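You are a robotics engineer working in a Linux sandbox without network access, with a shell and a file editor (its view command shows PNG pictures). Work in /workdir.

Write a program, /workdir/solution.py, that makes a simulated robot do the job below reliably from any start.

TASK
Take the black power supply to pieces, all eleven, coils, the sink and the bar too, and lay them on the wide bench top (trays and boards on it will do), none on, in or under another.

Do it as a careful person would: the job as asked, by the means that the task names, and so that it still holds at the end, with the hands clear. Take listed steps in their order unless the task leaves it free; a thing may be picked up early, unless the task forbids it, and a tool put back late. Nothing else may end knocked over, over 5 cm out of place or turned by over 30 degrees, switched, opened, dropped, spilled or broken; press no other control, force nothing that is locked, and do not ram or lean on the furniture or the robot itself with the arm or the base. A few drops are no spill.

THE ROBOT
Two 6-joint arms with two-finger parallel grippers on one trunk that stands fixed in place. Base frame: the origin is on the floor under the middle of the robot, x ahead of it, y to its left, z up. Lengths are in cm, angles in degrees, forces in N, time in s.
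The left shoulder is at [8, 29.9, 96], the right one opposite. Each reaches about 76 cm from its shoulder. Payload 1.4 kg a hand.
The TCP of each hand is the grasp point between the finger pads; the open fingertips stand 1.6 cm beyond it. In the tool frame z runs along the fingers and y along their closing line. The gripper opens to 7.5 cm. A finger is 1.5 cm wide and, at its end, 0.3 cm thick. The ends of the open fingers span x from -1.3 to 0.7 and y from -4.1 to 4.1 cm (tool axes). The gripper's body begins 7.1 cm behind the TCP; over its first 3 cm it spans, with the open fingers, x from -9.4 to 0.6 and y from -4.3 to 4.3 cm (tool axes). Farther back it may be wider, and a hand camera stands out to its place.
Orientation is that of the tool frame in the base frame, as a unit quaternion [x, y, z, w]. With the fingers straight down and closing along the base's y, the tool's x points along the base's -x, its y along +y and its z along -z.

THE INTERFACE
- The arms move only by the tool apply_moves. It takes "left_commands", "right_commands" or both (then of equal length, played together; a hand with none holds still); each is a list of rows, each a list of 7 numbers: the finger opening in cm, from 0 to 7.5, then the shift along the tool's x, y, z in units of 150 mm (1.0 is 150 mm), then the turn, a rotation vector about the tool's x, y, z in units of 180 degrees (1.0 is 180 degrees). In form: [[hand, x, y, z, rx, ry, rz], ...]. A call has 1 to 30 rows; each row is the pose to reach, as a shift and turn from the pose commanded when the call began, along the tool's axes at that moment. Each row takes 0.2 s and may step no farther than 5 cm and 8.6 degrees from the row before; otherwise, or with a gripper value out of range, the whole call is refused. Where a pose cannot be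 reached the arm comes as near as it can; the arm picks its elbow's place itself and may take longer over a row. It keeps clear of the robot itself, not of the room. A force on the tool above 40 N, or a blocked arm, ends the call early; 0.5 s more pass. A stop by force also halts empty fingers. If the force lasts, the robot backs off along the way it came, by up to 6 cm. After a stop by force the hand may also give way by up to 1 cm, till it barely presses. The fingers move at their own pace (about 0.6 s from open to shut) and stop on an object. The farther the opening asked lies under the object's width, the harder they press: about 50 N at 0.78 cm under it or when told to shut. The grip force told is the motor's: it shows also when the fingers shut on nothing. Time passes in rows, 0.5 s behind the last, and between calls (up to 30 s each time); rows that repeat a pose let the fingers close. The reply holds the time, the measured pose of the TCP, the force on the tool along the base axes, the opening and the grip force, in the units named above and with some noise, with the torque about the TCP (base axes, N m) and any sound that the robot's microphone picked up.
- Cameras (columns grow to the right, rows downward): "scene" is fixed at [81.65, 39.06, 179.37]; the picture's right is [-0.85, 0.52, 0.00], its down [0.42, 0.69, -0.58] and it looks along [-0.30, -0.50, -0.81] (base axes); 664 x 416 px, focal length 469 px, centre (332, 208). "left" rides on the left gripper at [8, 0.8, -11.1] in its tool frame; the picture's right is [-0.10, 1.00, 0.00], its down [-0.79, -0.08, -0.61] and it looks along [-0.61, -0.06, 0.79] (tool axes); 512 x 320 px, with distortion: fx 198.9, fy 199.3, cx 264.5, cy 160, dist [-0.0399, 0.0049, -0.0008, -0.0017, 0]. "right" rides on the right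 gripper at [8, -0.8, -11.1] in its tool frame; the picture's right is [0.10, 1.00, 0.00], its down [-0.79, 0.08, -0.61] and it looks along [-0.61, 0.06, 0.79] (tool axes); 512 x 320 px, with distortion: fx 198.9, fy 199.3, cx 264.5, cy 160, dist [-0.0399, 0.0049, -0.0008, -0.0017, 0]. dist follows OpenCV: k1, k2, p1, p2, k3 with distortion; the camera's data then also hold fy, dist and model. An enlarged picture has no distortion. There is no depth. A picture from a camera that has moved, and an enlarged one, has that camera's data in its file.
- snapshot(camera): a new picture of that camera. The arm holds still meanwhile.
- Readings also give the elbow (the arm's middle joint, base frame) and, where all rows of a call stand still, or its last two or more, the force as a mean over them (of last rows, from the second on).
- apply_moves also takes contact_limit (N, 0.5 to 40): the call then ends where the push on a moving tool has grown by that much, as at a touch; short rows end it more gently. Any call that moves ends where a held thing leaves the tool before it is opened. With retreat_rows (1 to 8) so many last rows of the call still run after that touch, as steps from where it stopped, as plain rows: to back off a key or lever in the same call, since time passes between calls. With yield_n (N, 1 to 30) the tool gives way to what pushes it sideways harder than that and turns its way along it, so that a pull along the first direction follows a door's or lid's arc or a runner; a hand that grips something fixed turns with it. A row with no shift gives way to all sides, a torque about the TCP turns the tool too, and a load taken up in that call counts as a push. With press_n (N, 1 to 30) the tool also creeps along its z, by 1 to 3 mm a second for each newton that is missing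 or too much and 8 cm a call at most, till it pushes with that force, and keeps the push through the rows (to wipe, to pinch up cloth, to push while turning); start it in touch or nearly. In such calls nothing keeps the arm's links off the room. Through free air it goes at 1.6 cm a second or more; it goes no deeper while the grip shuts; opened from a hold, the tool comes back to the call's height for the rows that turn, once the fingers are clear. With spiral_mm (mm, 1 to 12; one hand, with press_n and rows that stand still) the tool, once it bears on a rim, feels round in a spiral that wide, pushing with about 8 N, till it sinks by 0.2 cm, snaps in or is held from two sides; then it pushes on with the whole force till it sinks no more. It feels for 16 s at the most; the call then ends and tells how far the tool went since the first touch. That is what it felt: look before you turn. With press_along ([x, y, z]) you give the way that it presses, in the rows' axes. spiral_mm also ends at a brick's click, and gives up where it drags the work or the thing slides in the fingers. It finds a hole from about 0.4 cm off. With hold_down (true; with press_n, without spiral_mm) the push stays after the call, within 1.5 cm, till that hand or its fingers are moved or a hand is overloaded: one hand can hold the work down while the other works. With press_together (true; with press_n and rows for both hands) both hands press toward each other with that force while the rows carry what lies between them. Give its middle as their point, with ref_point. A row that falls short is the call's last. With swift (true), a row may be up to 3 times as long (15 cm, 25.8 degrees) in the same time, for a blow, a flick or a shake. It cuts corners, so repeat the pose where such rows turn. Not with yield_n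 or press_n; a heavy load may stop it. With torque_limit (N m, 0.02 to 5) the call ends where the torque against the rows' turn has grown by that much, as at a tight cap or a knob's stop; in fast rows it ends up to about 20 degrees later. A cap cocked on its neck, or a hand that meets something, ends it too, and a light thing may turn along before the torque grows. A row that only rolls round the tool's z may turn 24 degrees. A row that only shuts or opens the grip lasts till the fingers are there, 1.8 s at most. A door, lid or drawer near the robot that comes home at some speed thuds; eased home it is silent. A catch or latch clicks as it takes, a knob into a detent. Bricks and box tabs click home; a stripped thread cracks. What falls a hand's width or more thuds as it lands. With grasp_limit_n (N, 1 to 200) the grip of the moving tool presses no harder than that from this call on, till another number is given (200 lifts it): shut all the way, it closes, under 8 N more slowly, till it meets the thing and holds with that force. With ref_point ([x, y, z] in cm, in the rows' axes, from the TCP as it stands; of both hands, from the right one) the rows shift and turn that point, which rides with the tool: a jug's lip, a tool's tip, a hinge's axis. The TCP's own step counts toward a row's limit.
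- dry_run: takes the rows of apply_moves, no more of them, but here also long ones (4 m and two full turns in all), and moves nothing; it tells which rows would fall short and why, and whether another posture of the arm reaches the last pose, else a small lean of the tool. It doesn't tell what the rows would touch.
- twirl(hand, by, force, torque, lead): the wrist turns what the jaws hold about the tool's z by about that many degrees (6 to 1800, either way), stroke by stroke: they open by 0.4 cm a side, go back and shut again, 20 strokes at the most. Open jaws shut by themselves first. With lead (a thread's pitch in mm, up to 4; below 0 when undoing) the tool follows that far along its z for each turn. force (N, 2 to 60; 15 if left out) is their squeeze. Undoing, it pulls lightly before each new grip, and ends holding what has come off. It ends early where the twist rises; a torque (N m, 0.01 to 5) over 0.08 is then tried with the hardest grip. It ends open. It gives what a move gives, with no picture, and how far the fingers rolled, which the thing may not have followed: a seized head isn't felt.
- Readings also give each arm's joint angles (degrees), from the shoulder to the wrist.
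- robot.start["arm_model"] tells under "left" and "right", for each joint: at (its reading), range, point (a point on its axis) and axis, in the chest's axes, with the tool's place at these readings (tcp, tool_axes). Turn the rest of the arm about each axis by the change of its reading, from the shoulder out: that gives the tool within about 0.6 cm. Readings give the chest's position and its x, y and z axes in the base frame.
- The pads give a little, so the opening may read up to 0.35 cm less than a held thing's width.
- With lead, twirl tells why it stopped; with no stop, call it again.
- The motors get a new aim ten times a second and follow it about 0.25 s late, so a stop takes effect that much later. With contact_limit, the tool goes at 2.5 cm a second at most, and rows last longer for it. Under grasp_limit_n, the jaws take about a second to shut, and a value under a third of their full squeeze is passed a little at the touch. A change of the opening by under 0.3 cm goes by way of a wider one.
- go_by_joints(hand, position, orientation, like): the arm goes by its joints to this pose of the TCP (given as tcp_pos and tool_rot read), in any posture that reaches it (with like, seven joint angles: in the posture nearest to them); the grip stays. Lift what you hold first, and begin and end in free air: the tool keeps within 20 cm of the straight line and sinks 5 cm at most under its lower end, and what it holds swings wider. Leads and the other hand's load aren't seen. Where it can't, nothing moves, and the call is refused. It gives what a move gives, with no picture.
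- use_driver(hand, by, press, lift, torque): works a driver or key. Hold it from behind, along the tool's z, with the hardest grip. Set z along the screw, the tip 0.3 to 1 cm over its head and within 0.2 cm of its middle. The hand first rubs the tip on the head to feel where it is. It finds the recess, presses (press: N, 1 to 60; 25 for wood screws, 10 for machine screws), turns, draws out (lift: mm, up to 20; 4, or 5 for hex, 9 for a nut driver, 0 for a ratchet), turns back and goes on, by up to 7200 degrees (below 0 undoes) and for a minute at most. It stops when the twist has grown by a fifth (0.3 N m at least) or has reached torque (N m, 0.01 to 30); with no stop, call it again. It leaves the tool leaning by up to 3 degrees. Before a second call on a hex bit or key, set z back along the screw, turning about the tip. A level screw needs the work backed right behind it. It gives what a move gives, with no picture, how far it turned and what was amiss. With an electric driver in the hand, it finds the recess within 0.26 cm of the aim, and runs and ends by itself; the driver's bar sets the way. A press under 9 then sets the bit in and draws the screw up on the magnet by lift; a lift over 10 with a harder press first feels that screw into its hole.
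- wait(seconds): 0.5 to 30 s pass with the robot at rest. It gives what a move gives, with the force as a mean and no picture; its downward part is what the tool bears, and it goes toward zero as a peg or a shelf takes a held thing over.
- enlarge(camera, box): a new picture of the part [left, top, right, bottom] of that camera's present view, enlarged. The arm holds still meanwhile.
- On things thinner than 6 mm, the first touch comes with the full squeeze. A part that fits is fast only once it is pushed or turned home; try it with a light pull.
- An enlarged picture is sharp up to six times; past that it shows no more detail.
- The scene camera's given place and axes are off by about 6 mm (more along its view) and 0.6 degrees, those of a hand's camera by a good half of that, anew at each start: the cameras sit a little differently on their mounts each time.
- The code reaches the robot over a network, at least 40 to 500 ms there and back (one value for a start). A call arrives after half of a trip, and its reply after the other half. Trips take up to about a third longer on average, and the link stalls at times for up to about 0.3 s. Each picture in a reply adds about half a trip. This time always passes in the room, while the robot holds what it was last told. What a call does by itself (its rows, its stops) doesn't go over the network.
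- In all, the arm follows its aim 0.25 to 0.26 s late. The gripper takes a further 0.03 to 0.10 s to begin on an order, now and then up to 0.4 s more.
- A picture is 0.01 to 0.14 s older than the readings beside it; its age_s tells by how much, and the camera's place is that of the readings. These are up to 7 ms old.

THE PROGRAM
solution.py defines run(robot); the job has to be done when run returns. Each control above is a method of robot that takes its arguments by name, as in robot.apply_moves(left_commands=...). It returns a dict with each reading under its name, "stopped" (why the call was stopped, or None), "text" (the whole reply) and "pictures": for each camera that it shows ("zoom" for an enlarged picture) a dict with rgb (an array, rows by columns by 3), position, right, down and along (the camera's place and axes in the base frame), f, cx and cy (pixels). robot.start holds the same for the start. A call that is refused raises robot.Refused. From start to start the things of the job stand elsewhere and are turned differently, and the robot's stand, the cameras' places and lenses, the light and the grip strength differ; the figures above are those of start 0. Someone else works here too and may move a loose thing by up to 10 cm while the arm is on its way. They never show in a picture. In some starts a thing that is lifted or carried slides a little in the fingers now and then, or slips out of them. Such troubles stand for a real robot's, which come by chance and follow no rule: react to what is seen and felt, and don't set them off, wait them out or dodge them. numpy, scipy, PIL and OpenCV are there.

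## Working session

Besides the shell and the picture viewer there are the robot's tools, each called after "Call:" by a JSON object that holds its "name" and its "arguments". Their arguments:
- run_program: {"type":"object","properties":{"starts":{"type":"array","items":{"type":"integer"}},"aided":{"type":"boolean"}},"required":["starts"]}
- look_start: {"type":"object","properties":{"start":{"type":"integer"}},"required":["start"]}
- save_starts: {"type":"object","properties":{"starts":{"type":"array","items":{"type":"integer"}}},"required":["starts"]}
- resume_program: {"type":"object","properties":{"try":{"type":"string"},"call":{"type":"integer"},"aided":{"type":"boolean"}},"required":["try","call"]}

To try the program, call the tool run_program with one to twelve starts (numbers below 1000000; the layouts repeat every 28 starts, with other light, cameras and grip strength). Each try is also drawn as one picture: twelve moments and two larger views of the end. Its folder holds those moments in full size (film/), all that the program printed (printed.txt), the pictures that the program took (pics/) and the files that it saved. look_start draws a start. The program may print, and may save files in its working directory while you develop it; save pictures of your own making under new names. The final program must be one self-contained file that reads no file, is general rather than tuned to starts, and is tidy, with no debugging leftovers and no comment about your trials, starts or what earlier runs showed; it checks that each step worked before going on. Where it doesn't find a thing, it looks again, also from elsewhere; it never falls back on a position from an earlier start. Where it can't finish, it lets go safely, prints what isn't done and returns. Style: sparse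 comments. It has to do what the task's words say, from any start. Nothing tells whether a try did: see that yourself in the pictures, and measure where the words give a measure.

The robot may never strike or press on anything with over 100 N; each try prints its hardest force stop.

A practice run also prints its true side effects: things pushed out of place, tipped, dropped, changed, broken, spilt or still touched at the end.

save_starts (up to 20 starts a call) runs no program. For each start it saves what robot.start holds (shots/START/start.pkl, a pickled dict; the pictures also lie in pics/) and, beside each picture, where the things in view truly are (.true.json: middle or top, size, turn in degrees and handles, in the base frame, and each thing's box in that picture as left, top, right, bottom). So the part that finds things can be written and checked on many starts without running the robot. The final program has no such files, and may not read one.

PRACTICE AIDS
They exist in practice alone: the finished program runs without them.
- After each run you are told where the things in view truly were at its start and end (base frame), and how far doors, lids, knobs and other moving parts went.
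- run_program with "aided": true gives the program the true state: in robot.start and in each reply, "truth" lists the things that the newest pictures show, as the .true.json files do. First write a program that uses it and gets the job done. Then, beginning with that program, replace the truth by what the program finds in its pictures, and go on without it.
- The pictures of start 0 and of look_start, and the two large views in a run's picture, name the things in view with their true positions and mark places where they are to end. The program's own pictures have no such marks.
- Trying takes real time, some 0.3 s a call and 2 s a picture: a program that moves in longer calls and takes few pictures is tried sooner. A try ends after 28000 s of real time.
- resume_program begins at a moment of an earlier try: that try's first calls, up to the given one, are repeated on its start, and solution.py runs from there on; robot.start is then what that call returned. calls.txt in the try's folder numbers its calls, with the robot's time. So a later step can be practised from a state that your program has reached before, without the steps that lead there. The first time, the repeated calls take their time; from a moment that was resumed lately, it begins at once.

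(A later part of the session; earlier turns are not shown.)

```bash
cd /workdir && sed -n 1,290p src/d_job.py
```

```text
# The finger pads' place in the supply's frame, the hand's turn against it, its lean, its opening, the piece's width.
GRIPS = {
    "fan": ((-3.1, -5.5, 6.9), 0, 15, 4.2, 2.4),
    "bar": ((4.3, -3.6, 6.2), 90, 20, 5.2, 3.8),
    "sink": ((4.2, 2.0, 5.0), 90, 20, 2.5, 1.15),
    "coils": ((4.3, -3.5, 3.9), 90, 20, 6.0, 4.7),
    "core": ((4.3, -3.6, 4.1), 90, 20, 5.2, 3.7),
    "board": ((0, 2.0, 3.1), 90, 22, 4.8, 3.3),
}
# Ways up that clear the tabs of the chassis.
WAYS_OUT = {"coils": [(0, 0.2, 4.3), (0, 0.7, 5.3)], "board": [(0, -1, 4.5)]}
# Where the right hand holds the supply down, from which way, and how hard.
ON_BOARD = ((5.8, 2, 1.0), 177, 15)
ON_FLOOR = ((4.3, -3.6, 0.2), 152, 22)
TAB = (0, 0, 9.6)
WALL = (2.5, -6.9, 7.6)


class Job:
    def __init__(self, robot):
        self.belief = Filter()
        self.left, self.right = (Arm(robot, name, self.belief) for name in ("left", "right"))
        self.bench = Bench()
        self.todo = ["far screw", "near screw", "hood", "fan", "bar", "sink", "coils", "second coil", "core", "board"]
        self.turned = dict.fromkeys(SCREWS, 0)
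        self.work_pose = None
        self.holding = None

    @property
    def closed(self):
        return "hood" in self.todo

    def world(self, points):
        R, t = self.belief.supply
        return np.asarray(points, float) @ R.T + t

    def grip_pose(self, point, turn, lean, roll=0, part=PAD):
        R = hand(self.belief.x[44] + turn, lean, roll)
        return self.world(point) - R @ part, R

    def known(self):
        return [self.world(corners(HOOD if self.closed else SHELL)), *self.bench.laid.values()]

    # Looking

    def measure_hand(self, arm):
        for x, y in ((38, 40), (42, 33), (34, 46), (42, 48), (32, 36)):
            arm.travel([x, y * arm.sign, 93], hand(0, 4), 7.5)
            tip = measure_tips(arm, arm.enlarge([160, 80, 384, 220]))
            if tip is not None:
                arm.tip_seen = tip
                return
        raise Trouble("the fingertips cannot be made out")

    def sight(self, arm, reach=4, turn=8):
        """Finds the supply in a new picture and corrects the filter; False where it isn't seen."""
        belief = self.belief
        pic = arm.photo(self.world(corners(SHELL)), 6 + 5 * reach).pic
        cam, image = belief.predict(arm, pic)[0], brightness(pic)
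        turns = np.arange(-turn, turn + 1, 4 if turn < 20 else 6)
        if self.closed:
            score, cam = match_hood(cam, image, reach, turns, 0.15 if reach < 8 else 0.3)
            model = HOOD_EDGES
        else:
            shape = open_supply([n for n in PIECES if n in self.todo])
            score, cam = match_shape(cam, shape, reach, turns, 0.4 if reach < 8 else 0.7)
            model = shape.edges(cam.c)
        seen, fits, info = fit_edges(cam, image, model, np.diag([1.5, 1.5, 1.5, 4, 4, 4]) ** 2, (10, 6, 3, 2, 2))
        noise = np.linalg.inv(info + 1e-3 * np.eye(6))
        share = fits.sum() / max(seen.inside(seen.project(model[0])).sum(), 150)
        note('sight', arm.name[0], 'score %.2f share %.2f surprise %.1f' % (score, share, belief.surprise(arm, seen, noise)), seen.c - belief.predict(arm, pic)[0].c); keep(arm, pic, 'sight', seen=(seen.R, seen.c), todo=list(self.todo))  # DEV
        if share < 0.3 or score < 0.28:
            return False
        if belief.surprise(arm, seen, noise) > 25:
            belief.loosen_supply(8, 30)
            if belief.surprise(arm, seen, noise) > 60:
                return False
        belief.update(arm, seen, noise)
        return True

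    def find_supply(self, arm):
        guess = self.belief.x[42:].copy()
        for x, y in ((0, 0), (0, 15), (0, -15), (10, 0), (-10, 0)):
            self.belief.x[42:44] = guess[:2] + [x, y]
            self.belief.loosen_supply(10, 40)
            arm.travel(*arm.viewpoint(self.world(6 * UP), 38), 7.5)
            if self.sight(arm, 24 if self.closed else 15, 180 if self.closed else 48):
                return
        self.belief.x[42:] = guess
        raise Trouble("the supply is not to be seen")

    def look(self, arm, swing=0):
        for _ in range(2):
            arm.travel(*arm.viewpoint(self.world(5 * UP), 27, swing), 7.5)
            if self.sight(arm):
                return
            self.find_supply(arm)
        raise Trouble("the supply cannot be made out")

    def survey(self, arm, y, x=None):
        x = self.bench.edge + 15 if x is None else x
        arm.travel(*arm.viewpoint(np.array([x, y, BENCH_Z]), 43), 7.5)
        pic = arm.enlarge([0, 0, 512, 320])
        self.bench.add_view(Camera(pic, *arm.camera_pose(pic)), self.known())
        keep(arm, pic, 'survey', known=self.known(), bare=self.bench.bare.copy())  # DEV

    def prepare(self):
        for arm in (self.right, self.left):
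            self.measure_hand(arm)
        self.belief.x[42:] = 46, 10, -90
        self.find_supply(self.left)
        for swing in (-40, 0, 40):
            self.look(self.left, swing)
        x, y = self.belief.x[42:44]
        self.survey(self.left, y + 18, x - 4)
        for back in (12, 20, 28):
            if self.bench.edge is None:
                self.survey(self.left, y + 18, x - back)
        if self.bench.edge is None:
            raise Trouble("the bench's edge is not to be seen")
        x = max(self.bench.edge + 10.3, 38)
        y = max(30 - np.sqrt(max(50.3 ** 2 - (x - 6) ** 2, 200)), 2)
        self.survey(self.left, y - 5, x)
        clutter = self.bench.distance(self.bench.seen & ~self.bench.bare & (self.bench.cells[..., 0] > x - 6))
        spots = np.array([(x, y + k) for k in (0, 3, -3, 6, 9, 12)])
        room = self.bench.at(clutter, spots)
        spot = spots[np.argmax(room >= min(8, room.max()))]
        self.work_pose = np.r_[spot, self.left.bearing(spot) - 80]
        note('edge', self.bench.edge, 'work', self.work_pose, room)  # DEV

    # Handling

    def park(self, arm):
        arm.travel([28, 38 * arm.sign, 100], hand(0, 5))

    def hover(self, arm, grip, opening):
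        """Brings the hand over a grip on the supply, and looks once more from there."""
        p, R = self.grip_pose(*grip)
        p = p + (FREE_AIR - lowest(p, R)) * UP
        arm.travel(p, arm.leaned(p, R), opening)
        before = self.grip_pose(*grip)[0]
        if not self.sight(arm, 3) or norm(self.grip_pose(*grip)[0] - before) > 2:
            raise Trouble("the supply has moved")
        return self.grip_pose(*grip)

    def descend(self, arm, p, R):
        arm.move([(p + 2.8 * UP, R)], step=2)
        arm.settle(p + 2.8 * UP, R)
        arm.move([(arm.aim()[0] - 2.8 * UP, arm.aim()[1])], step=1, hold=1, contact_limit=15)
        if norm(arm.pose()[0] - p) > 1.1 or arm.settle(p, R) > 0.5:
            raise Trouble("something is in the hand's way")

    def close_on(self, arm, width, slack=0.45):
        arm.grip(0)
        if abs(arm.width - width) > slack:
            raise Trouble("the grip missed")

    def let_go(self, arm):
        arm.grip(arm.width + 1.6)
        arm.rise()

    def choose_grip(self, arms, tip, turns, leans, ways):
        """The most upright grip that can be taken along every way (a turn and a shift)."""
        best = (-np.inf,)
        for rank, arm in enumerate(arms):
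            for turn in turns:
                for lean in leans:
                    p, R = self.grip_pose(tip, turn, lean)
                    margin = arm.margin(np.array([p + by for _, by in ways]), np.array([rz(a) @ R for a, _ in ways]))
                    merit = min(margin.min(), 12) - lean / 20 - 4 * rank
                    if margin.min() > 0 and merit > best[0]:
                        best = merit, arm, (tip, turn, lean)
        if len(best) == 1:
            raise Trouble("the supply is out of reach")
        return best[1:]

    def arrange(self):
        """Slides the supply to where both arms can work on it."""
        for _ in range(4):
            self.look(self.left)
            miss = self.work_pose - self.belief.x[42:]
            miss[2] = wrap(miss[2])
            if norm(miss[:2]) < 2.2 and abs(miss[2]) < 7:
                return
            tip = TAB if self.closed else WALL
            lever = self.world(tip) - self.world(np.zeros(3))
            ways = [(t * miss[2], np.r_[t * miss[:2], 0] + rz(t * miss[2]) @ lever - lever)
                    for t in np.linspace(0, 1, 6)]
            arm, grip = self.choose_grip([self.left, self.right], tip, (0, 90, 180, 270) if self.closed else (0, 180),
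                                         range(0, 61, 10), ways + [(0, 3.5 * UP), (ways[-1][0], ways[-1][1] + 3.5 * UP)])
            note('slide', arm.name, grip, miss)  # DEV
            if arm is self.right:
                self.park(self.left)
                self.look(arm)
            width = 3.15 if grip[1] % 180 else 0.25
            p, R = self.hover(arm, grip, width + 2)
            self.descend(arm, p, R)
            self.close_on(arm, width)
            relief = (8 if self.closed else 2) * UP
            way = [braced(p + by, rz(a) @ R, arm.sign, relief) for a, by in ways]
            arm.move([(*way[0], 0.6), *way[1:], (p + ways[-1][1], rz(miss[2]) @ R, 0.6)], step=1.2, turn=5, hold=2)
            there, turned = arm.pose()
            angle = to_rv(turned @ R.T)[2]
            self.belief.x[42:] += np.r_[(there - p + lever - rz(angle) @ lever)[:2], angle]
            self.belief.loosen_supply(2, 6)
            self.let_go(arm)
            if arm is self.right:
                self.park(arm)
        raise Trouble("the supply will not slide")

    def hold_down(self, where):
        if self.holding == where:
            return
        self.release()
        self.arrange()
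        self.park(self.left)
        arm, (tip, turn, force) = self.right, where
        self.look(arm, 25)
        p, R = self.grip_pose(tip, turn, 55, 90, TIP)
        back = rz(self.belief.x[44] + turn) @ [-7, 0, 3.5]
        arm.travel(p + back + (FREE_AIR - lowest(p + back, R)) * UP, R, 0)
        arm.move([(p + back, R)], step=2)
        self.holding = "near"
        if not self.sight(arm, 3) or norm(self.grip_pose(tip, turn, 55, 90, TIP)[0] - p) > 2:
            raise Trouble("the supply has moved")
        p, R = self.grip_pose(tip, turn, 55, 90, TIP)
        arm.move([(p + 1.4 * UP, R)], step=1.5)
        arm.settle(p + 1.4 * UP, R, 0.15, 3)
        arm.shift(-1.7 * UP, step=0.5, hold=1)
        touch = arm.pose()[0]
        arm.move([braced(touch - 0.5 * UP, R, arm.sign, -force * UP * k / 3) for k in (1, 2, 3)], step=0.7, hold=2)
        note('held', self.belief.supply[0].T @ (touch - p), self.belief.supply[0].T @ (arm.pose()[0] - p), arm.get('ft_force'))  # DEV
        if norm(arm.pose()[0] - p) > 1.2:
            raise Trouble("the supply is not held down")
        self.holding = where

    def release(self):
        if self.holding:
            arm, self.holding = self.right, None
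            p, R = arm.pose()
            back = -7 * R[:, 2] * [1, 1, 0] + 3.5 * UP
            arm.move([(p + 1.2 * UP, R, 1.0), (p + back, R)], step=1.5)
            self.park(arm)

    def rank_spots(self, arm, p, R, load, width, known, gap, near=False):
        """Turns and places that would set the load (its corners, gripped at p, R) on bare bench, the best first."""
        room, heights = self.bench.room(known), self.bench.heights(self.known())
        body = load[0] + lattice((0, 1, 7), (0, 1, 7)) @ [load[2] - load[0], load[4] - load[0]]
        body = np.vstack([body, load]) - p
        tool = hand_points(width + 1.6, 2) @ R.T
        tool = tool[tool[:, 2] < 11]
        spots = self.bench.cells[::2, ::2][room[::2, ::2] > 1] + (p[2] - load[:, 2].min()) * UP
        if self.holding or "board" in self.todo[1:]:
            spots = spots[(spots[:, 1] - self.work_pose[1]) * arm.sign > (6 if arm is self.left else 30)]
        options = []
        for turn in range(-150, 151, 10):
            outline = body @ rz(turn).T
            gaps = self.bench.at(room, spots[:, None] + outline).min(1)
            at, gaps = spots[gaps > 1.2], gaps[gaps > 1.2]
            points = at[:, None] + tool @ rz(turn).T
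            clear = (points[..., 2] > self.bench.at(heights, points)).all(1)
            at, gaps = at[clear], gaps[clear]
            if len(at):
                margins = arm.margin(at + 2 * UP, np.tile(rz(turn) @ R, (len(at), 1, 1)))
                aside = arm.sign * (at[:, 1:2] + outline[:, 1] - self.work_pose[1])
                packing = -np.abs(aside).max(1) if near else np.minimum(aside.min(1), 46)
                twist = np.abs(turn - arm.bearing(at) + arm.bearing(p))
                merit = 3 * np.minimum(gaps, gap) + 0.25 * packing + 0.1 * np.minimum(margins, 12) - twist / 120
                options += [(m, turn, spot) for m, spot in zip(merit[margins > 2], at[margins > 2])]
        return [o[1:] for o in sorted(options, key=lambda o: -o[0])]

    def kept_free(self):
        """A place for the board, the last and the largest piece from inside."""
        if "board" in self.todo[1:]:
            p, R = self.grip_pose(*GRIPS["board"][:3])
            load = self.world(corners(bounds(PIECES["board"])))
            for turn, spot in self.rank_spots(self.left, p, R, load, 3.3, self.known(), 2.5, True)[:1]:
                return [spot + (load - p) @ rz(turn).T]
        return []

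    def choose_spot(self, arm, name, p, R, load, gap):
        start, now = arm.aim()
        for kept in (self.kept_free() if arm is self.left else [], []):
            spots = self.rank_spots(arm, p, R, load, arm.width, self.known() + kept, gap, name in ("board", "coils"))
            for turn, spot in spots[:600:6]:
                rest = turn - to_rv(now @ R.T)[2]
                way = [(start + t * (spot - start) * [1, 1, 0], rz(turn - (1 - t) * rest) @ R)
                       for t in np.linspace(0, 1, 7)[1:]]
```

```bash
cd /workdir && sed -n 290,545p src/d_job.py; cat dev/hooks2.py dev/build.sh dev/ed.py
```

```text
                       for t in np.linspace(0, 1, 7)[1:]]
                way = [(q, arm.leaned(q, S)) for q, S in way]
                if min(arm.margin(q, S) for q, S in way) > 0:
                    return way, spot, rz(turn) @ R
        raise Trouble("there is no room on the bench")

    def lay(self, arm, name, p, R, load, gap=2.8):
        """Carries what was gripped at p, R to a free spot and sets it down."""
        width = arm.width
        for attempt in range(3):
            height = arm.aim()[0][2]
            way, spot, S = self.choose_spot(arm, name, p, R, load, gap)
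            note('lay', name, spot, 'turn', to_rv(S @ R.T)[2])  # DEV
            stop = arm.move(way + [(spot + 2.5 * UP, S, 2), (spot - 0.3 * UP, S, 0.6)], step=3, hold=1)
            if arm.width < width - 0.5 or arm.width < 0.1 or "left the tool" in (stop or ""):
                raise Trouble(f"the {name} slipped")
            there, S = arm.pose()
            points = there + (load - p) @ R @ S.T
            note('down', there - spot, arm.get('ft_force'), arm.width)  # DEV
            if there[2] - spot[2] < 1.0 + attempt:
                self.bench.laid[name] = points
                self.let_go(arm)
                return there, S
            self.bench.laid[f"in the way of the {name} {attempt}"] = points
            top = there + (height - there[2]) * UP
            arm.move([(there + 3 * UP, S), (top, arm.leaned(top, S))], step=1.5)
        raise Trouble(f"the {name} cannot be set down")

    # The steps

    def plan_strokes(self, axis):
        """The lean and the yaws that turn a screw farthest at one stroke."""
        plans = []
        for lean in (15, 25, 35):
            yaws = self.left.bearing(axis) + np.arange(-120, 121, 5)
            R = hand(yaws, lean)
            fine = self.left.margin(axis + 0.5 * UP - R[..., 2], R) > 5
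            runs = np.cumsum(~fine)
            yaws = yaws[fine & (runs == runs[24])]
            if len(yaws) > 10:
                plans.append((np.ptp(yaws) - lean, lean, yaws[0], yaws[-1]))
        if not plans:
            raise Trouble("the screw is out of reach")
        return max(plans)[1:]

    def unscrew(self, name):
        arm, head = self.left, np.r_[SCREWS[name], 9.45]
        self.arrange()
        self.survey(arm, self.work_pose[1] + 28)
        lean, first, last = self.plan_strokes(self.world(head))
        middle = (first + last) / 2
        note('strokes', lean, first, last)  # DEV
        self.hover(arm, (head, middle - self.belief.x[44], lean), 3.2)

        def poses(a, b, up=0.0):
            axis = self.world(head) + (up + min(self.turned[name], 1200) / 360 * 0.08) * UP
            return [(axis - R[:, 2], R) for R in hand(np.linspace(a, b, int(abs(b - a) / 20) + 2)[1:], lean)]

        arm.move(poses(middle, first, 2.8), turn=25, swift=True)
        while self.turned[name] < 2400:
            p, R = poses(first, first)[0]
            if arm.pose()[0][2] > p[2] + 1.5:
                self.descend(arm, p, R)
            else:
                arm.settle(p, R, 0.15)
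            self.close_on(arm, 1.2, 0.35)
            if arm.move(poses(first, last), turn=25, swift=True):
                raise Trouble("the screw jams")
            self.turned[name] += last - first
            if self.turned[name] > 850:
                p, R = arm.pose()
                arm.shift(1.1 * UP, step=0.5)
                note('rise', self.turned[name], arm.pose()[0][2] - p[2])  # DEV
                if arm.pose()[0][2] - p[2] > 0.45:
                    load = self.world(head * [1, 1, 0]) + corners((-0.9, 0.9, -0.9, 0.9, 8.1, 10.3))
                    top = p + 4.5 * UP
                    arm.move([(p + 2 * UP, R), (top, arm.leaned(top, R))], step=0.8)
                    self.close_on(arm, 1.2, 0.35)
                    self.lay(arm, name, p, R, load)
                    return
                arm.shift(-1.1 * UP, step=0.5)
            arm.grip(3.2)
            arm.move(poses(last, first), turn=25, swift=True)
        raise Trouble("the screw does not come out")

    def lift_hood(self):
        self.park(self.left)
        for swing in (-25, 25, 0):
            self.look(self.right, swing)
        for y in (-22, -42):
            self.survey(self.right, y)
        arm, grip = self.choose_grip([self.right, self.left], TAB, (0, 90, 180, 270), range(10, 71, 5),
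                                     [(0, k * UP) for k in (0, 5, 11.5)])
        note('hood', arm.name, grip)  # DEV
        if arm is self.left:
            self.park(self.right)
        self.look(arm)
        width = 3.15 if grip[1] % 180 else 0.25
        p, R = self.hover(arm, grip, width + 2.4)
        self.descend(arm, p, R)
        self.close_on(arm, width, 0.2 + width / 10)
        load = self.world(corners(HOOD))
        arm.move([(p + 3 * UP, R, 0.6), (p + 11.3 * UP, R)], step=1.1, hold=1)
        note('hood up', arm.pose()[0] - p, arm.get('ft_force'))  # DEV
        self.belief.loosen_supply(0.5, 2)
        if arm.width < 0.1 or arm.pose()[0][2] < p[2] + 8.8:
            raise Trouble("the hood does not come off")
        self.lay(arm, "hood", p, R, load, 4)
        self.park(arm)

    def pull(self, arm):
        slack = arm.lag()
        for rise in (2.8, 1.2, 1.2, 1.2, 1.2):
            stop = arm.shift(rise * UP, step=0.3, hold=1)
            note('pull', arm.lag() - slack, arm.get('ft_force'), arm.width)  # DEV
            if stop:
                break
            if arm.lag() - slack < 1.4:
                return
        raise Trouble("the piece does not come loose")

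    def take_out(self, name):
        arm, (*grip, opening, width) = self.left, GRIPS[name]
        self.hold_down(ON_FLOOR if name == "board" else ON_BOARD)
        self.survey(arm, self.work_pose[1] + 28)
        self.look(arm, 20)
        p, R = self.hover(arm, grip, opening)
        self.descend(arm, p, R)
        self.close_on(arm, width)
        p, R = arm.pose()
        load = self.world(corners(bounds(PIECES[name])))
        self.pull(arm)
        self.belief.loosen_supply(0.3, 1)
        if name == "board":
            self.release()
        way = WAYS_OUT.get(name, [(0, 0, 0)])
        way = [p + self.belief.supply[0] @ by for by in way + [(*way[-1][:2], BENCH_Z + 10 - load[:, 2].min())]]
        way = [q for q in way[:-1] if q[2] > arm.aim()[0][2]] + way[-1:]
        stop = arm.move([(q, R) for q in way[:-1]] + [(way[-1], arm.leaned(way[-1], R))], step=0.9)
        if stop or abs(arm.width - width) > 0.5:
            raise Trouble(f"the {name} slipped")
        self.lay(arm, name, p, R, load)

    def locate(self, arm, box, shape, reach, turns, step=0.2):
        """Where the shape, expected in the box, is seen from where the hand is."""
        cam = arm.photo(box, 10 + 8 * reach)
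        axes, middle = box_axes(box)[0], np.r_[box.mean(0)[:2], box[:, 2].min()]
        R = rz(np.degrees(np.arctan2(axes[0, 1], axes[0, 0])))
        score, seen = match_shape(cam.into(R, middle), shape, reach, turns, step)
        R = cam.R.T @ seen.R
        found = (corners(bounds(shape.boxes)) - seen.c) @ R.T + cam.c
        note('locate %.2f' % score, found.mean(0) - box.mean(0), to_rv(R)[2]); keep(arm, cam.pic, 'locate', seen=(seen.R, seen.c), shape=shape.__dict__)  # DEV
        return score, found

    def plan_pick(self, box, obstacles):
        """The arm, the grip and the width by which a loose box is best taken."""
        axes, size = box_axes(box)
        point = np.r_[box.mean(0)[:2], max(box[:, 2].max() - 1.0, box[:, 2].min() + 1.15)]
        best = (-np.inf,)
        for k in (0, 1):
            if size[k] < 6:
                tool = hand_points(size[k] + 1.4, 0.6)
                yaw = np.degrees(np.arctan2(axes[k, 1], axes[k, 0]))
                for turn, lean in lattice((-90, 90, 2), (0, 40, 5)):
                    R = hand(yaw + turn, lean)
                    p = point - R @ PAD
                    room = clearance(p + tool @ R.T + np.arange(0, 8, 0.5)[:, None, None] * UP, obstacles).min()
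                    margin = min(self.left.margin(p + up * UP, R) for up in (0, 3))
                    merit = 10 * min(room, 0.6) + 0.2 * min(margin, 12) - abs(lean - 15) / 30
                    if margin > 0 and room > 0.05 and merit > best[0]:
                        best = merit, p, R, size[k]
        if len(best) == 1:
            raise Trouble("the piece cannot be got at")
        return best[1:]

    def part_coils(self):
        arm, pair = self.left, self.bench.laid["coils"]
        shape = Shape(np.array(PIECES["coils"]) - [4.3, 4.3, -3.6, -3.6, 1.4, 1.4],
                      [e for x in (-1.25, 1.25) for e in outline(x - 0.62, x + 0.62, -1.15, 1.15, 3.7)])
        pair = pair - (pair[:, 2].min() - BENCH_Z) * UP
        side = None
        for _ in range(2):
            score, pair = self.locate(arm, pair, shape, 2, range(-12, 13, 4))
            if score < 0.3:
                raise Trouble("the coils are not where they were put")
            half = (pair[2] - pair[0]) / 2
            halves = [pair - np.outer([0, 0, 1, 1] * 2, half), pair + np.outer([1, 1, 0, 0] * 2, half)]
            others = [box for n, box in self.bench.laid.items() if n != "coils"] + self.known()[:1]
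            for k in (0, 1) if side is None else (side,):
                try:
                    p, R, width = self.plan_pick(halves[k], others + [halves[1 - k]])
                    break
                except Trouble:
                    if k == 1 or side is not None:
                        raise
            if side is None:
                top = p + (FREE_AIR - lowest(p, R)) * UP
                arm.travel(top, arm.leaned(top, R), width + 1.4)
                arm.move([(p + 4 * UP, arm.leaned(p + 4 * UP, R))])
            side = k
        self.descend(arm, p, R)
        self.close_on(arm, width)
        p, R = arm.pose()
        self.bench.laid["coils"] = halves[1 - side]
        top = p + 9.5 * UP
        arm.move([(p + 3 * UP, R, 0.8), (top, arm.leaned(top, R))], step=1.5)
        self.lay(arm, "second coil", p, R, halves[side])

    def step(self, name):
        if name in SCREWS:
            self.unscrew(name)
        elif name == "hood":
            self.lift_hood()
        elif name in GRIPS:
            self.take_out(name)
        else:
            self.part_coils()

    def back_off(self):
        """Puts down what a hand still holds, and takes both hands clear."""
        arm = self.left
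        for arm in (self.left, self.right):
            if arm is self.right and self.holding:
                self.release()
                continue
            if arm.opening == 0 and arm.width > 0.1:
                arm.move([arm.pose()], step=0.6)
                arm.shift(-min(lowest(*arm.pose()) - BENCH_Z, 12) * UP, step=0.5, contact_limit=6)
            if arm.opening == 0:
                arm.grip(arm.width + 1.4)
            self.park(arm)


def run(robot):
    job = Job(robot)
    setbacks = 0
    while job.todo and setbacks < 8:
        try:
            if job.work_pose is None:
                job.prepare()
            job.step(job.todo[0])
            job.todo.pop(0)
        except (Trouble, robot.Refused) as trouble:
            setbacks += 1
            print(f"{job.todo[0]}: {trouble}")
            try:
                job.back_off()
            except (Trouble, robot.Refused):
                break
    try:
        job.back_off()
    except (Trouble, robot.Refused) as trouble:
        print("The hands could not be taken clear:", trouble)
    print("Not done: " + ", ".join(job.todo) if job.todo else "Done.")


# ---- development hooks ----
import pickle, traceback
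np.set_printoptions(precision=2, suppress=True, linewidth=220)
LOG = []; SPY = [None]
def note(*a): print('[%d %.0f]' % (SPY[0].n, SPY[0].t), *a)
def keep(a, pic, tag, **kw):
    LOG.append(dict(side=a.name, tag=tag, pic=pic, x=a.belief.x.copy(), P=a.belief.P.copy(), tip=a.tip_seen.copy(), cam=a.camera_pose(pic), n=SPY[0].n, truth=SPY[0].last, **kw))
class Spy:
    def __init__(self, robot):
        self.r=robot;self.start=robot.start;self.Refused=robot.Refused;self.n=0;self.t=0;self.last=robot.start.get('truth')
    def __getattr__(self, k):
        f=getattr(self.r,k)
        def g(**kw):
            self.n+=1
            r=f(**kw);self.t=r.get('time',self.t);self.last=r.get('truth')
            if k not in('enlarge','snapshot'):
                for l in r['text'].split('\n'):
                    if l and not l.startswith(('left_', 'right_', 'time', 'chest', 'left joints', 'right joints','stops so far')): note('>>', l[:200])
            return r
        return g
_run=run;_step=Job.step;_back=Job.back_off
def snap(job,name):
    st={k:v for k,v in job.__dict__.items() if k not in('left','right')}
    arms={a.name:{k:v for k,v in a.__dict__.items() if k not in('robot','belief','reply')} for a in(job.left,job.right)}
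    pickle.dump((st['belief'].__dict__,st['bench'].__dict__,{k:v for k,v in st.items() if k not in('belief','bench')},arms),open('state_%d.pkl'%SPY[0].n,'wb'))
def step(self,name):
    note('=====',name,self.belief.x[42:]);snap(self,name)
    if name==STOP: raise KeyboardInterrupt
    try: _step(self,name)
    except Trouble as e:
        note('TROUBLE',e,[f.name+':%d'%f.lineno for f in traceback.extract_tb(e.__traceback__)[1:]],'w',self.left.width,self.right.width);snap(self,name)
        if HALT and any(h in str(e) for h in HALT): halt(self);raise KeyboardInterrupt
        raise
def halt(job):
    try:
        a=job.left if job.todo[0]!='hood' else job.right;here=a.pose()[0]*[1,1,0]+77*UP
        a.grip(a.width+1.5)
        for t in [job.world(3*UP)]+([here] if norm((here-job.world(3*UP))[:2])>8 else []):
            for sw in(-35,0,35):
                a.travel(*a.viewpoint(t,29,sw),7.5);keep(a,a.photo(t+corners((-11,11,-11,11,-2,5)),5).pic,'stray',todo=list(job.todo))
        snap(job,'')
    except Exception as e: print('halt',e)
Job.step=step
STOP=None;HALT=();RESUME=None
_init=Job.__init__
def init(self,robot):
    if RESUME: robot.start=robot.wait(seconds=.5)
    _init(self,robot)
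    if RESUME:
        b,be,st,arms=pickle.load(open(RESUME,'rb'))
        self.belief.__dict__.update(b);self.bench.__dict__.update(be);self.__dict__.update(st)
        for a in(self.left,self.right): a.__dict__.update(arms[a.name])
Job.__init__=init
def run(robot):
    SPY[0]=robot=Spy(robot)
    try: _run(robot)
    except KeyboardInterrupt: pass
    except Exception: traceback.print_exc(file=__import__('sys').stdout)
    finally: pickle.dump(LOG, open('log.pkl', 'wb'))
    note('end');print(' '*2100)
#!/bin/bash
# usage: build.sh ["python line"]  (development build)
cd /workdir; cat src/*.py dev/hooks2.py > solution.py; echo "$1" >> solution.py; python3 -c "import solution"
def sub(f,a,b,n=1):
    f='/workdir/src/'+f;s=open(f).read();assert s.count(a)>=1,(f,a);open(f,'w').write(s.replace(a,b) if n==0 else s.replace(a,b,n))
def between(f,a,b,new):
    f='/workdir/src/'+f;s=open(f).read();i=s.index(a);j=s.index(b,i) if b else len(s);open(f,'w').write(s[:i]+new+s[j:])
A,B,C,D='a_core.py','b_vision.py','c_bench.py','d_job.py'
```

View /workdir/start0/pics/000_scene.png

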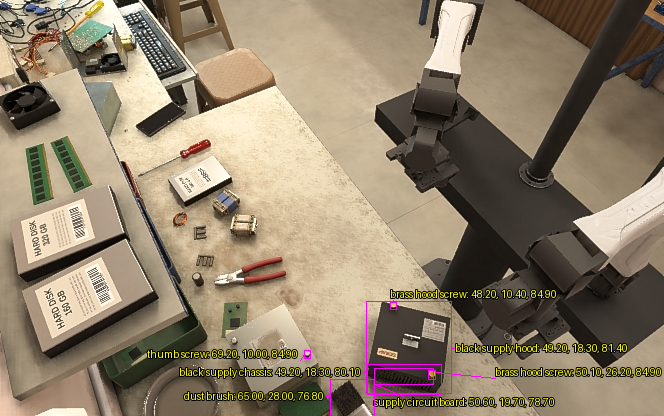

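```bash
cd /workdir && cat dev/tr.sh; ls dev runs | head -100; cat runs/018_start24/printed.txt | cut -c1-200 | head -220
```

```text
#!/bin/bash
# troubles and notable messages of a run
for d in runs/$1_*; do echo "-- $d"; grep -E "TROUBLE|>>|Error|Done|Not done" $d/printed.txt | grep -vE "heard: pop$" | sed -E "s/\['step:[0-9]+', //; s/; the commanded pose.*//; s/'//g" | cut -c1-${2:-130} | head -${3:-14}; done
dev:
base.py
build.sh
cal1.py
cal2.py
calrun.py
ed.py
fake.py
fake_extra.py
g1.py
g2.py
hooks.py
hooks2.py
inner.py
kin.py
lay.py
lib0.py
m1.py
m2.py
m3.py
maps.py
mont.py
p1.py
shape.py
show.py
src_old
tips.py
tips2.py
tr.sh
util.py
v1.py
vis0.py
x1.py
x2.py
x3.py
x4.py
x5.py
x6.py
x7.py
x8.py
xlib.py
xlook.py

runs:
002_start1
004_start0
005_start26
006_start1
006_start27
006_start7
007_start27
008_start23
008_start26
008_start27
008_start4
008_start5
008_start7
009_start26
010_start26
011_start26
012_start26
013_start26
014_start26
015_start26
016_start26
017_start26
018_start0
018_start1
018_start16
018_start18
018_start19
018_start21
018_start22
018_start24
018_start25
018_start4
018_start8
018_start9
[6 8] sight l score 0.90 share 0.49 surprise 1.1 [-3.22 -7.65 -0.04]
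[8 10] sight l score 0.87 share 0.53 surprise 4.9 [-0.89  0.35 -0.18]
[10 12] sight l score 0.90 share 0.68 surprise 1.3 [-0.05  0.02  0.07]
[12 14] sight l score 0.90 share 0.62 surprise 2.6 [ 0.01 -0.03 -0.02]
[16 19] edge 33.5 work [  43.8    -1.   -119.36] [ 7.49  4.7  10.29  2.1   2.1   4.8 ]
[16 19] ===== far screw [  47.92   -1.46 -111.27]
[18 20] sight l score 0.91 share 0.66 surprise 2.0 [ 0.11 -0.06  0.03]
[18 20] slide left ((0, 0, 9.6), 90, 30) [-4.16  0.42 -8.29]
[20 22] sight l score 0.87 share 0.65 surprise 3.0 [-0.05  0.01 -0.08]
[32 38] sight l score 0.89 share 0.67 surprise 0.9 [ 0.27 -0.14  0.07]
[34 41] strokes 35 -92.13773466314049 27.862265336859508
[36 44] sight l score 0.31 share 0.89 surprise 3.1 [-0.04 -0.12 -0.08]
[81 104] rise 960.0 0.047834815104991435
[88 113] rise 1080.0 1.1083308084018313
[90 116] lay far screw [44.   42.   78.46] turn 49.999999999999986
[91 124] down [0.12 0.03 0.14] [0.7 0.3 1.6] 1.16
[93 127] ===== near screw [  44.34   -0.59 -117.96]
[95 130] sight l score 0.91 share 0.66 surprise 3.2 [ 0.16 -0.08  0.01]
[97 132] strokes 15 -161.420137013151 58.57986298684901
[99 135] sight l score 0.83 share 0.58 surprise 1.3 [-0.01 -0.01  0.05]
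[122 173] rise 880.0 0.08854831231082017
[129 185] rise 1100.0 0.749615455991659
[131 187] lay near screw [50.   42.   78.59] turn 59.99999999999996
[132 195] down [0.06 0.11 0.08] [-0.1  0.6  2.4] 1.15
[134 198] ===== hood [  44.34   -0.6  -118.15]
[137 204] sight r score 0.92 share 0.82 surprise 1.6 [-0.31 -0.56 -0.21]
[139 206] sight r score 0.92 share 0.87 surprise 1.9 [-0.03 -0.18  0.12]
[141 208] sight r score 0.91 share 0.94 surprise 5.6 [ 0.01  0.14 -0.06]
[145 212] hood right ((0, 0, 9.6), 180, 25)
[147 215] sight r score 0.92 share 0.94 surprise 0.2 [-0.   -0.    0.01]
[149 217] sight r score 0.87 share 0.84 surprise 1.4 [ 0.05 -0.09  0.03]
[155 223] TROUBLE the grip missed ['step:1219', 'lift_hood:1107', 'close_on:875'] w 2.75 1.55
hood: the grip missed
[158 226] >> stopped in row 4 (right hand): the force on the tool changed by as much as was asked; the commanded pose now lies on the row's line, as far along as the tool got
[161 232] ===== hood [  44.7    -0.53 -117.58]
[164 236] sight r score 0.91 share 0.84 surprise 15.4 [ 0.22  0.54 -0.06]
[166 238] sight r score 0.91 share 0.73 surprise 18.2 [ 0.22 -0.14 -0.42]
[168 239] sight r score 0.93 share 0.81 surprise 9.1 [ 0.14  0.28 -0.04]
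[172 243] hood right ((0, 0, 9.6), 180, 25)
[174 246] sight r score 0.91 share 0.85 surprise 9.8 [ 0.2   0.2  -0.23]
[176 248] sight r score 0.86 share 0.64 surprise 9.4 [-0.14  0.29 -0.01]
[183 258] hood up [-0.47 -0.45 10.04] [-1.6 -0.9 -3.9]
[183 258] lay hood [ 46.   -56.    86.21] turn -70.0
[185 267] down [-0.63 -0.02 -0.16] [-0.4  0.4  2.1] 0.29
[188 272] ===== fan [  44.57   -0.51 -117.77]
[190 275] sight l score 0.51 share 0.44 surprise 14.2 [-0.24  0.01  0.41]
[193 282] sight r score 0.58 share 0.67 surprise 7.8 [ 0.25 -0.03  0.24]
[196 287] sight r score 0.43 share 0.44 surprise 7.5 [0.1  0.27 0.32]
[202 296] held [-0.04 -0.18 -0.02] [-0.02 -0.11 -0.37] [-0.7 -0.2 12.6]
[206 300] sight l score 0.55 share 0.40 surprise 15.7 [-0.2   0.13  0.4 ]
[208 303] sight l score 0.53 share 0.45 surprise 2.9 [-0.05  0.19  0.07]
[216 313] >> heard: pop
[216 313] pull 0.47588750662835366 [0.1 0.7 0. ] 2.38
[217 316] lay fan [56.   38.   83.41] turn 119.99999999999997
[218 323] down [-0.06  0.02  0.04] [0.9 0.4 1.5] 2.38
[220 326] ===== bar [  44.32   -0.52 -117.8 ]
[224 330] sight l score 0.51 share 0.40 surprise 6.5 [-0.06  0.01  0.27]
[226 332] sight l score 0.46 share 0.51 surprise 3.8 [-0.07 -0.14  0.03]
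[233 342] >> heard: pop
[233 342] pull 1.090531705654115 [ 0.9 -0.4 -0.8] 3.82
[234 343] lay bar [44.   36.   78.04] turn 89.99999999999999
[235 351] down [ 0.21 -0.07 -0.05] [-0.3 -0.3  2.3] 3.82
[237 354] ===== sink [  44.39   -0.56 -117.67]
[241 358] sight l score 0.55 share 0.43 surprise 5.5 [-0.17  0.07  0.24]
[243 360] sight l score 0.37 share 0.47 surprise 1.8 [ 0.1  -0.07  0.03]
[251 371] >> heard: pop
[251 371] pull 0.7205363340271447 [ 0.3 -0.1 -1.6] 1.1
[252 373] lay sink [56.   44.   80.77] turn 20.000000000000004
[253 380] down [0.17 0.3  0.09] [ 1.1 -0.5  1.5] 1.09
[255 383] ===== coils [  44.37   -0.59 -117.54]
[259 388] sight l score 0.52 share 0.45 surprise 5.2 [-0.03  0.07  0.24]
[261 390] sight l score 0.53 share 0.54 surprise 1.2 [-0.02 -0.03  0.01]
[268 402] >> heard: pop
[269 405] >> heard: pop
[269 405] pull 0.8933583336894912 [ 0.5  0.5 -1.4] 4.67
[270 408] lay coils [54.   23.   79.28] turn 29.999999999999986
[271 414] down [ 0.06  0.26 -0.07] [ 1.1 -0.2  2.2] 4.67
[273 416] ===== second coil [  44.38   -0.57 -117.6 ]
[274 416] locate 0.51 [ 0.    0.   -0.02] -87.53275168160681
[277 421] locate 0.62 [-0.2  -0.01 -0.  ] -87.53275168160685
[285 431] lay second coil [56.   33.   79.66] turn 0.0
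[286 436] down [ 0.06 -0.06  0.04] [ 0.2 -0.5  2.3] 3.51
[288 439] ===== core [  44.38   -0.57 -117.6 ]
[292 444] sight l score 0.54 share 0.48 surprise 9.4 [-0.21  0.09  0.3 ]
[294 446] sight l score 0.51 share 0.51 surprise 2.5 [ 0.04 -0.05 -0.02]
[302 457] pull 2.4549134699247475 [  1.8  -1.3 -12. ] 3.58
[303 459] pull 3.356747301874421 [  2.4  -1.1 -13.2] 3.58
[304 460] >> heard: pop
[304 460] pull 0.7783933389654436 [ 0.   1.3 -1.6] 3.58
[305 462] lay core [49.   31.   80.52] turn 40.00000000000001
[306 468] down [-0.22  0.14 -0.07] [-0.4 -0.6  2.7] 3.58
[308 471] ===== board [  44.35   -0.62 -117.37]
[313 481] sight l score 0.54 share 0.48 surprise 10.8 [0.18 0.91 0.18]
[316 488] sight r score 0.56 share 0.73 surprise 4.7 [0.21 0.   0.14]
[319 493] sight r score 0.46 share 0.66 surprise 25.4 [ 0.15 -0.55  0.03]
[325 503] held [-0.09 -0.05  0.17] [ 0.21 -0.53 -0.46] [-0.9 -0.2 11.9]
[329 507] sight l score 0.50 share 0.49 surprise 22.3 [-0.27  0.56  0.18]
[331 509] sight l score 0.45 share 0.53 surprise 43.4 [ 0.88 -0.25 -0.  ]
[338 520] pull 2.6355024235690365 [  0.8  -1.  -10.1] 3.55
[339 521] >> heard: pop
[339 521] pull 1.0075647495881128 [ 1.3 -0.2 -1.1] 3.55
[343 532] lay board [46.   16.   79.13] turn -80.0
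[344 538] down [ 0.29  0.07 -0.07] [-0.9  0.5  2. ] 3.55
Done.
[349 546] end
                                                                                                                                                                                                        
```

```bash
cd /workdir && ls runs/018_start24 runs/018_start24/film; dev/tr.sh 018 150 10
```

```text
runs/018_start24:
calls.txt
film
film.png
log.pkl
pics
printed.txt
solution.py
state_134.pkl
state_155.pkl
state_16.pkl
state_161.pkl
state_188.pkl
state_220.pkl
state_237.pkl
state_255.pkl
state_273.pkl
state_288.pkl
state_308.pkl
state_93.pkl

runs/018_start24/film:
00_0s.png
01_22s.png
02_46s.png
03_78s.png
04_103s.png
05_132s.png
06_168s.png
07_218s.png
08_282s.png
09_371s.png
10_461s.png
11_546s.png
-- runs/018_start0
[40 61] TROUBLE the supply has moved unscrew:1059, hover:862] w 3.23 7.49
[48 78] TROUBLE the supply has moved unscrew:1059, hover:862] w 3.21 7.49
[56 94] TROUBLE the supply has moved unscrew:1059, hover:862] w 3.22 7.49
[64 110] TROUBLE the supply has moved unscrew:1059, hover:862] w 3.18 7.49
[72 126] TROUBLE the supply has moved unscrew:1059, hover:862] w 3.23 7.49
[80 142] TROUBLE the supply has moved unscrew:1059, hover:862] w 3.22 7.49
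[88 159] TROUBLE the supply has moved unscrew:1059, hover:862] w 3.18 7.49
[96 175] TROUBLE the supply has moved unscrew:1059, hover:862] w 3.13 7.49
Not done: far screw, near screw, hood, fan, bar, sink, coils, second coil, core, board
-- runs/018_start1
[268 501] >> right hand out of reach, approached as far as the arm can: row 5 (row 5: the arm would meet the robots body; short by 0.4 cm and 0.0 degr
[270 503] >> right hand out of reach, approached as far as the arm can: row 1 (row 1: the arm would meet the robots body; short by 1.1 cm and 0.0 degr
[271 504] >> right hand out of reach, approached as far as the arm can: row 1 (row 1: the arm would meet the robots body; short by 1.6 cm and 1.0 degr
[272 505] >> right hand out of reach, approached as far as the arm can: row 1 (row 1: the arm would meet the robots body; short by 1.5 cm and 1.0 degr
[273 506] >> right hand out of reach, approached as far as the arm can: row 1 (row 1: the arm would meet the robots body; short by 1.5 cm and 1.0 degr
[274 507] >> right hand out of reach, approached as far as the arm can: row 1 (row 1: the arm would meet the robots body; short by 0.5 cm and 0.0 degr
[275 509] >> right hand out of reach, approached as far as the arm can: row 6 (row 6: joint 6 at its end (1 is at the shoulder); short by 0.8 cm and 0
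[276 510] TROUBLE the supply is not held down take_out:1130, hold_down:953] w 7.46 0.0
Not done: board
-- runs/018_start16
[225 441] >> heard: pop, pop
[269 543] >> right hand out of reach, approached as far as the arm can: row 5 (row 5: joint 3 at its end (1 is at the shoulder); short by 0.9 cm and 0
[274 549] >> right hand out of reach, approached as far as the arm can: row 1 (row 1: the arm would meet the robots body; short by 1.0 cm and 0.0 degr
[275 550] >> right hand out of reach, approached as far as the arm can: row 1 (row 1: the arm would meet the robots body; short by 0.4 cm and 0.0 degr
[276 555] TROUBLE the supply is not held down take_out:1130, hold_down:953] w 7.45 0.02
[280 565] >> right hand out of reach, approached as far as the arm can: row 9 (row 9: joint 4 at its end (1 is at the shoulder); short by 1.1 cm and 2
[284 574] >> right hand out of reach, approached as far as the arm can: row 4 (row 4: joint 4 at its end (1 is at the shoulder); short by 3.7 cm and 7
[286 578] >> right hand out of reach, approached as far as the arm can: row 10 (row 10: joint 6 at its end (1 is at the shoulder); short by 1.1 cm and
[288 580] TROUBLE the supply has moved take_out:1130, hold_down:944] w 7.45 0.0
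[293 590] >> right hand out of reach, approached as far as the arm can: row 7 (row 7: joint 4 at its end (1 is at the shoulder); short by 4.1 cm and 8
-- runs/018_start18
[165 255] TROUBLE the hood does not come off lift_hood:1113] w 2.75 0.27
[168 262] >> stopped in row 18 (right hand): the force on the tool changed by as much as was asked
[194 301] >> stopped in row 14 (right hand): the held thing left the tool
[194 301] TROUBLE the hood does not come off lift_hood:1113] w 2.75 0.02
[220 340] TROUBLE the hood does not come off lift_hood:1113] w 2.75 0.27
[223 348] >> stopped in row 18 (right hand): the force on the tool changed by as much as was asked
[248 386] TROUBLE the hood does not come off lift_hood:1113] w 2.75 0.27
[251 393] >> stopped in row 15 (right hand): the force on the tool changed by as much as was asked
[274 429] TROUBLE the hood does not come off lift_hood:1113] w 2.75 0.28
[277 436] >> stopped in row 18 (right hand): the force on the tool changed by as much as was asked
-- runs/018_start19
[277 461] >> right hand out of reach, approached as far as the arm can: row 6 (row 6: the arm would meet the robots body; short by 0.4 cm and 0.0 degr
[278 461] TROUBLE the supply has moved take_out:1130, hold_down:944] w 7.45 0.0
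[280 464] >> right hand out of reach, approached as far as the arm can: row 4 (row 4: the arm would meet the robots body; short by 1.4 cm and 0.0 degr
[286 478] >> right hand out of reach, approached as far as the arm can: row 13 (row 13: joint 4 at its end (1 is at the shoulder); short by 1.1 cm and
[289 483] >> right hand out of reach, approached as far as the arm can: row 6 (row 6: the arm would meet the robots body; short by 2.1 cm and 0.0 degr
[296 493] TROUBLE the supply is not held down take_out:1130, hold_down:953] w 7.45 0.0
[318 530] >> right hand out of reach, approached as far as the arm can: row 9 (row 9: joint 4 at its end (1 is at the shoulder); short by 2.2 cm and 3
[322 535] TROUBLE the supply has moved take_out:1130, hold_down:944] w 7.48 0.01
[334 559] TROUBLE the supply has moved take_out:1130, hold_down:944] w 7.48 0.01
[346 583] TROUBLE the supply has moved take_out:1130, hold_down:944] w 7.48 0.0
-- runs/018_start21
[290 452] TROUBLE the piece does not come loose take_out:1138, pull:1126] w 3.56 0.01
[292 457] >> stopped in row 15 (left hand): the force on the tool changed by as much as was asked
[312 495] TROUBLE the supply is not held down take_out:1130, hold_down:953] w 7.43 0.0
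[330 529] TROUBLE the supply is not held down take_out:1130, hold_down:953] w 7.43 0.0
[348 563] TROUBLE the supply is not held down take_out:1130, hold_down:953] w 7.43 0.0
[363 586] TROUBLE the grip missed take_out:1130, hold_down:934, arrange:917, close_on:875] w 1.35 0.0
[365 588] >> stopped in row 3 (left hand): the force on the tool changed by as much as was asked
[381 608] TROUBLE the grip missed take_out:1130, hold_down:934, arrange:917, close_on:875] w 1.3 1.39
[383 611] >> stopped in row 4 (left hand): the force on the tool changed by as much as was asked
[401 642] TROUBLE the supply is not held down take_out:1130, hold_down:953] w 7.54 0.0
-- runs/018_start22
[22 26] TROUBLE the supply has moved unscrew:1059, hover:862] w 3.22 7.49
[30 40] TROUBLE the supply has moved unscrew:1059, hover:862] w 3.27 7.49
[38 52] TROUBLE the supply has moved unscrew:1059, hover:862] w 3.22 7.49
[46 65] TROUBLE the supply has moved unscrew:1059, hover:862] w 3.26 7.49
[61 86] TROUBLE something is in the hands way unscrew:1069, descend:870] w 3.15 7.49
[70 99] TROUBLE the supply has moved unscrew:1059, hover:862] w 3.22 7.49
[78 112] TROUBLE the supply has moved unscrew:1059, hover:862] w 3.15 7.49
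[86 125] TROUBLE the supply has moved unscrew:1059, hover:862] w 3.19 7.49
Not done: far screw, near screw, hood, fan, bar, sink, coils, second coil, core, board
-- runs/018_start24
[155 223] TROUBLE the grip missed lift_hood:1107, close_on:875] w 2.75 1.55
[158 226] >> stopped in row 4 (right hand): the force on the tool changed by as much as was asked
Done.
-- runs/018_start25
[167 231] TROUBLE the grip missed lift_hood:1107, close_on:875] w 2.76 1.53
[170 234] >> stopped in row 3 (right hand): the force on the tool changed by as much as was asked
[195 265] TROUBLE the grip missed lift_hood:1107, close_on:875] w 2.76 1.55
[198 268] >> stopped in row 3 (right hand): the force on the tool changed by as much as was asked
[223 300] TROUBLE the grip missed lift_hood:1107, close_on:875] w 2.76 1.53
[226 303] >> stopped in row 5 (right hand): the force on the tool changed by as much as was asked
[251 334] TROUBLE the grip missed lift_hood:1107, close_on:875] w 2.76 1.55
[254 337] >> stopped in row 3 (right hand): the force on the tool changed by as much as was asked
[265 354] >> right hand out of reach, approached as far as the arm can: row 13 (row 13: joint 4 at its end (1 is at the shoulder); short by 0.4 cm and
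[279 368] TROUBLE the grip missed lift_hood:1107, close_on:875] w 2.76 1.53
-- runs/018_start4
[42 52] >> left hand out of reach, approached as far as the arm can: row 1 (row 1: joint 4 at its end (1 is at the shoulder); short by 0.8 cm and 2.0 
[43 54] TROUBLE something is in the hands way unscrew:1069, descend:870] w 3.18 7.5
[52 69] TROUBLE the supply has moved unscrew:1059, hover:862] w 3.18 7.5
[60 82] TROUBLE the supply has moved unscrew:1059, hover:862] w 3.18 7.5
[68 95] TROUBLE the supply has moved unscrew:1059, hover:862] w 3.21 7.5
[76 108] TROUBLE the supply has moved unscrew:1059, hover:862] w 3.16 7.5
[84 121] TROUBLE the supply has moved unscrew:1059, hover:862] w 3.2 7.5
[92 134] TROUBLE the supply has moved unscrew:1059, hover:862] w 3.2 7.5
[100 147] TROUBLE the supply has moved unscrew:1059, hover:862] w 3.23 7.5
Not done: far screw, near screw, hood, fan, bar, sink, coils, second coil, core, board
-- runs/018_start8
[37 63] TROUBLE the left arm cannot reach there unscrew:1069, descend:867, settle:426, play:353] w 3.21 7.52
[46 81] TROUBLE the supply has moved unscrew:1059, hover:862] w 3.25 7.52
[54 98] TROUBLE the supply has moved unscrew:1059, hover:862] w 3.21 7.52
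[175 311] TROUBLE there is no room on the bench unscrew:1085, lay:1018, choose_spot:1011] w 1.15 7.52
[177 316] >> stopped in row 12 (left hand): the force on the tool changed by as much as was asked
[198 354] TROUBLE there is no room on the bench unscrew:1085, lay:1018, choose_spot:1011] w 1.11 7.52
[200 359] >> stopped in row 11 (left hand): the force on the tool changed by as much as was asked
[220 393] >> heard: thud, thud
[234 415] TROUBLE the grip missed unscrew:1072, close_on:875] w 0.0 7.52
[252 446] TROUBLE the grip missed unscrew:1072, close_on:875] w 0.01 7.52
-- runs/018_start9
[40 55] TROUBLE the supply has moved unscrew:1059, hover:862] w 3.27 7.5
[48 71] TROUBLE the supply has moved unscrew:1059, hover:862] w 3.13 7.5
[161 247] TROUBLE there is no room on the bench unscrew:1085, lay:1018, choose_spot:1011] w 1.17 7.5
[163 251] >> stopped in row 12 (left hand): the force on the tool changed by as much as was asked
[180 278] >> stopped in row 9 (left hand): the held thing left the tool
[180 278] TROUBLE the screw jams unscrew:1074] w 0.0 7.5
[201 311] TROUBLE there is no room on the bench unscrew:1085, lay:1018, choose_spot:1011] w 1.2 7.5
[203 315] >> stopped in row 11 (left hand): the force on the tool changed by as much as was asked
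[246 386] TROUBLE there is no room on the bench lift_hood:1114, lay:1018, choose_spot:1011] w 2.78 0.27
[249 394] >> stopped in row 20 (right hand): the force on the tool changed by as much as was asked
```

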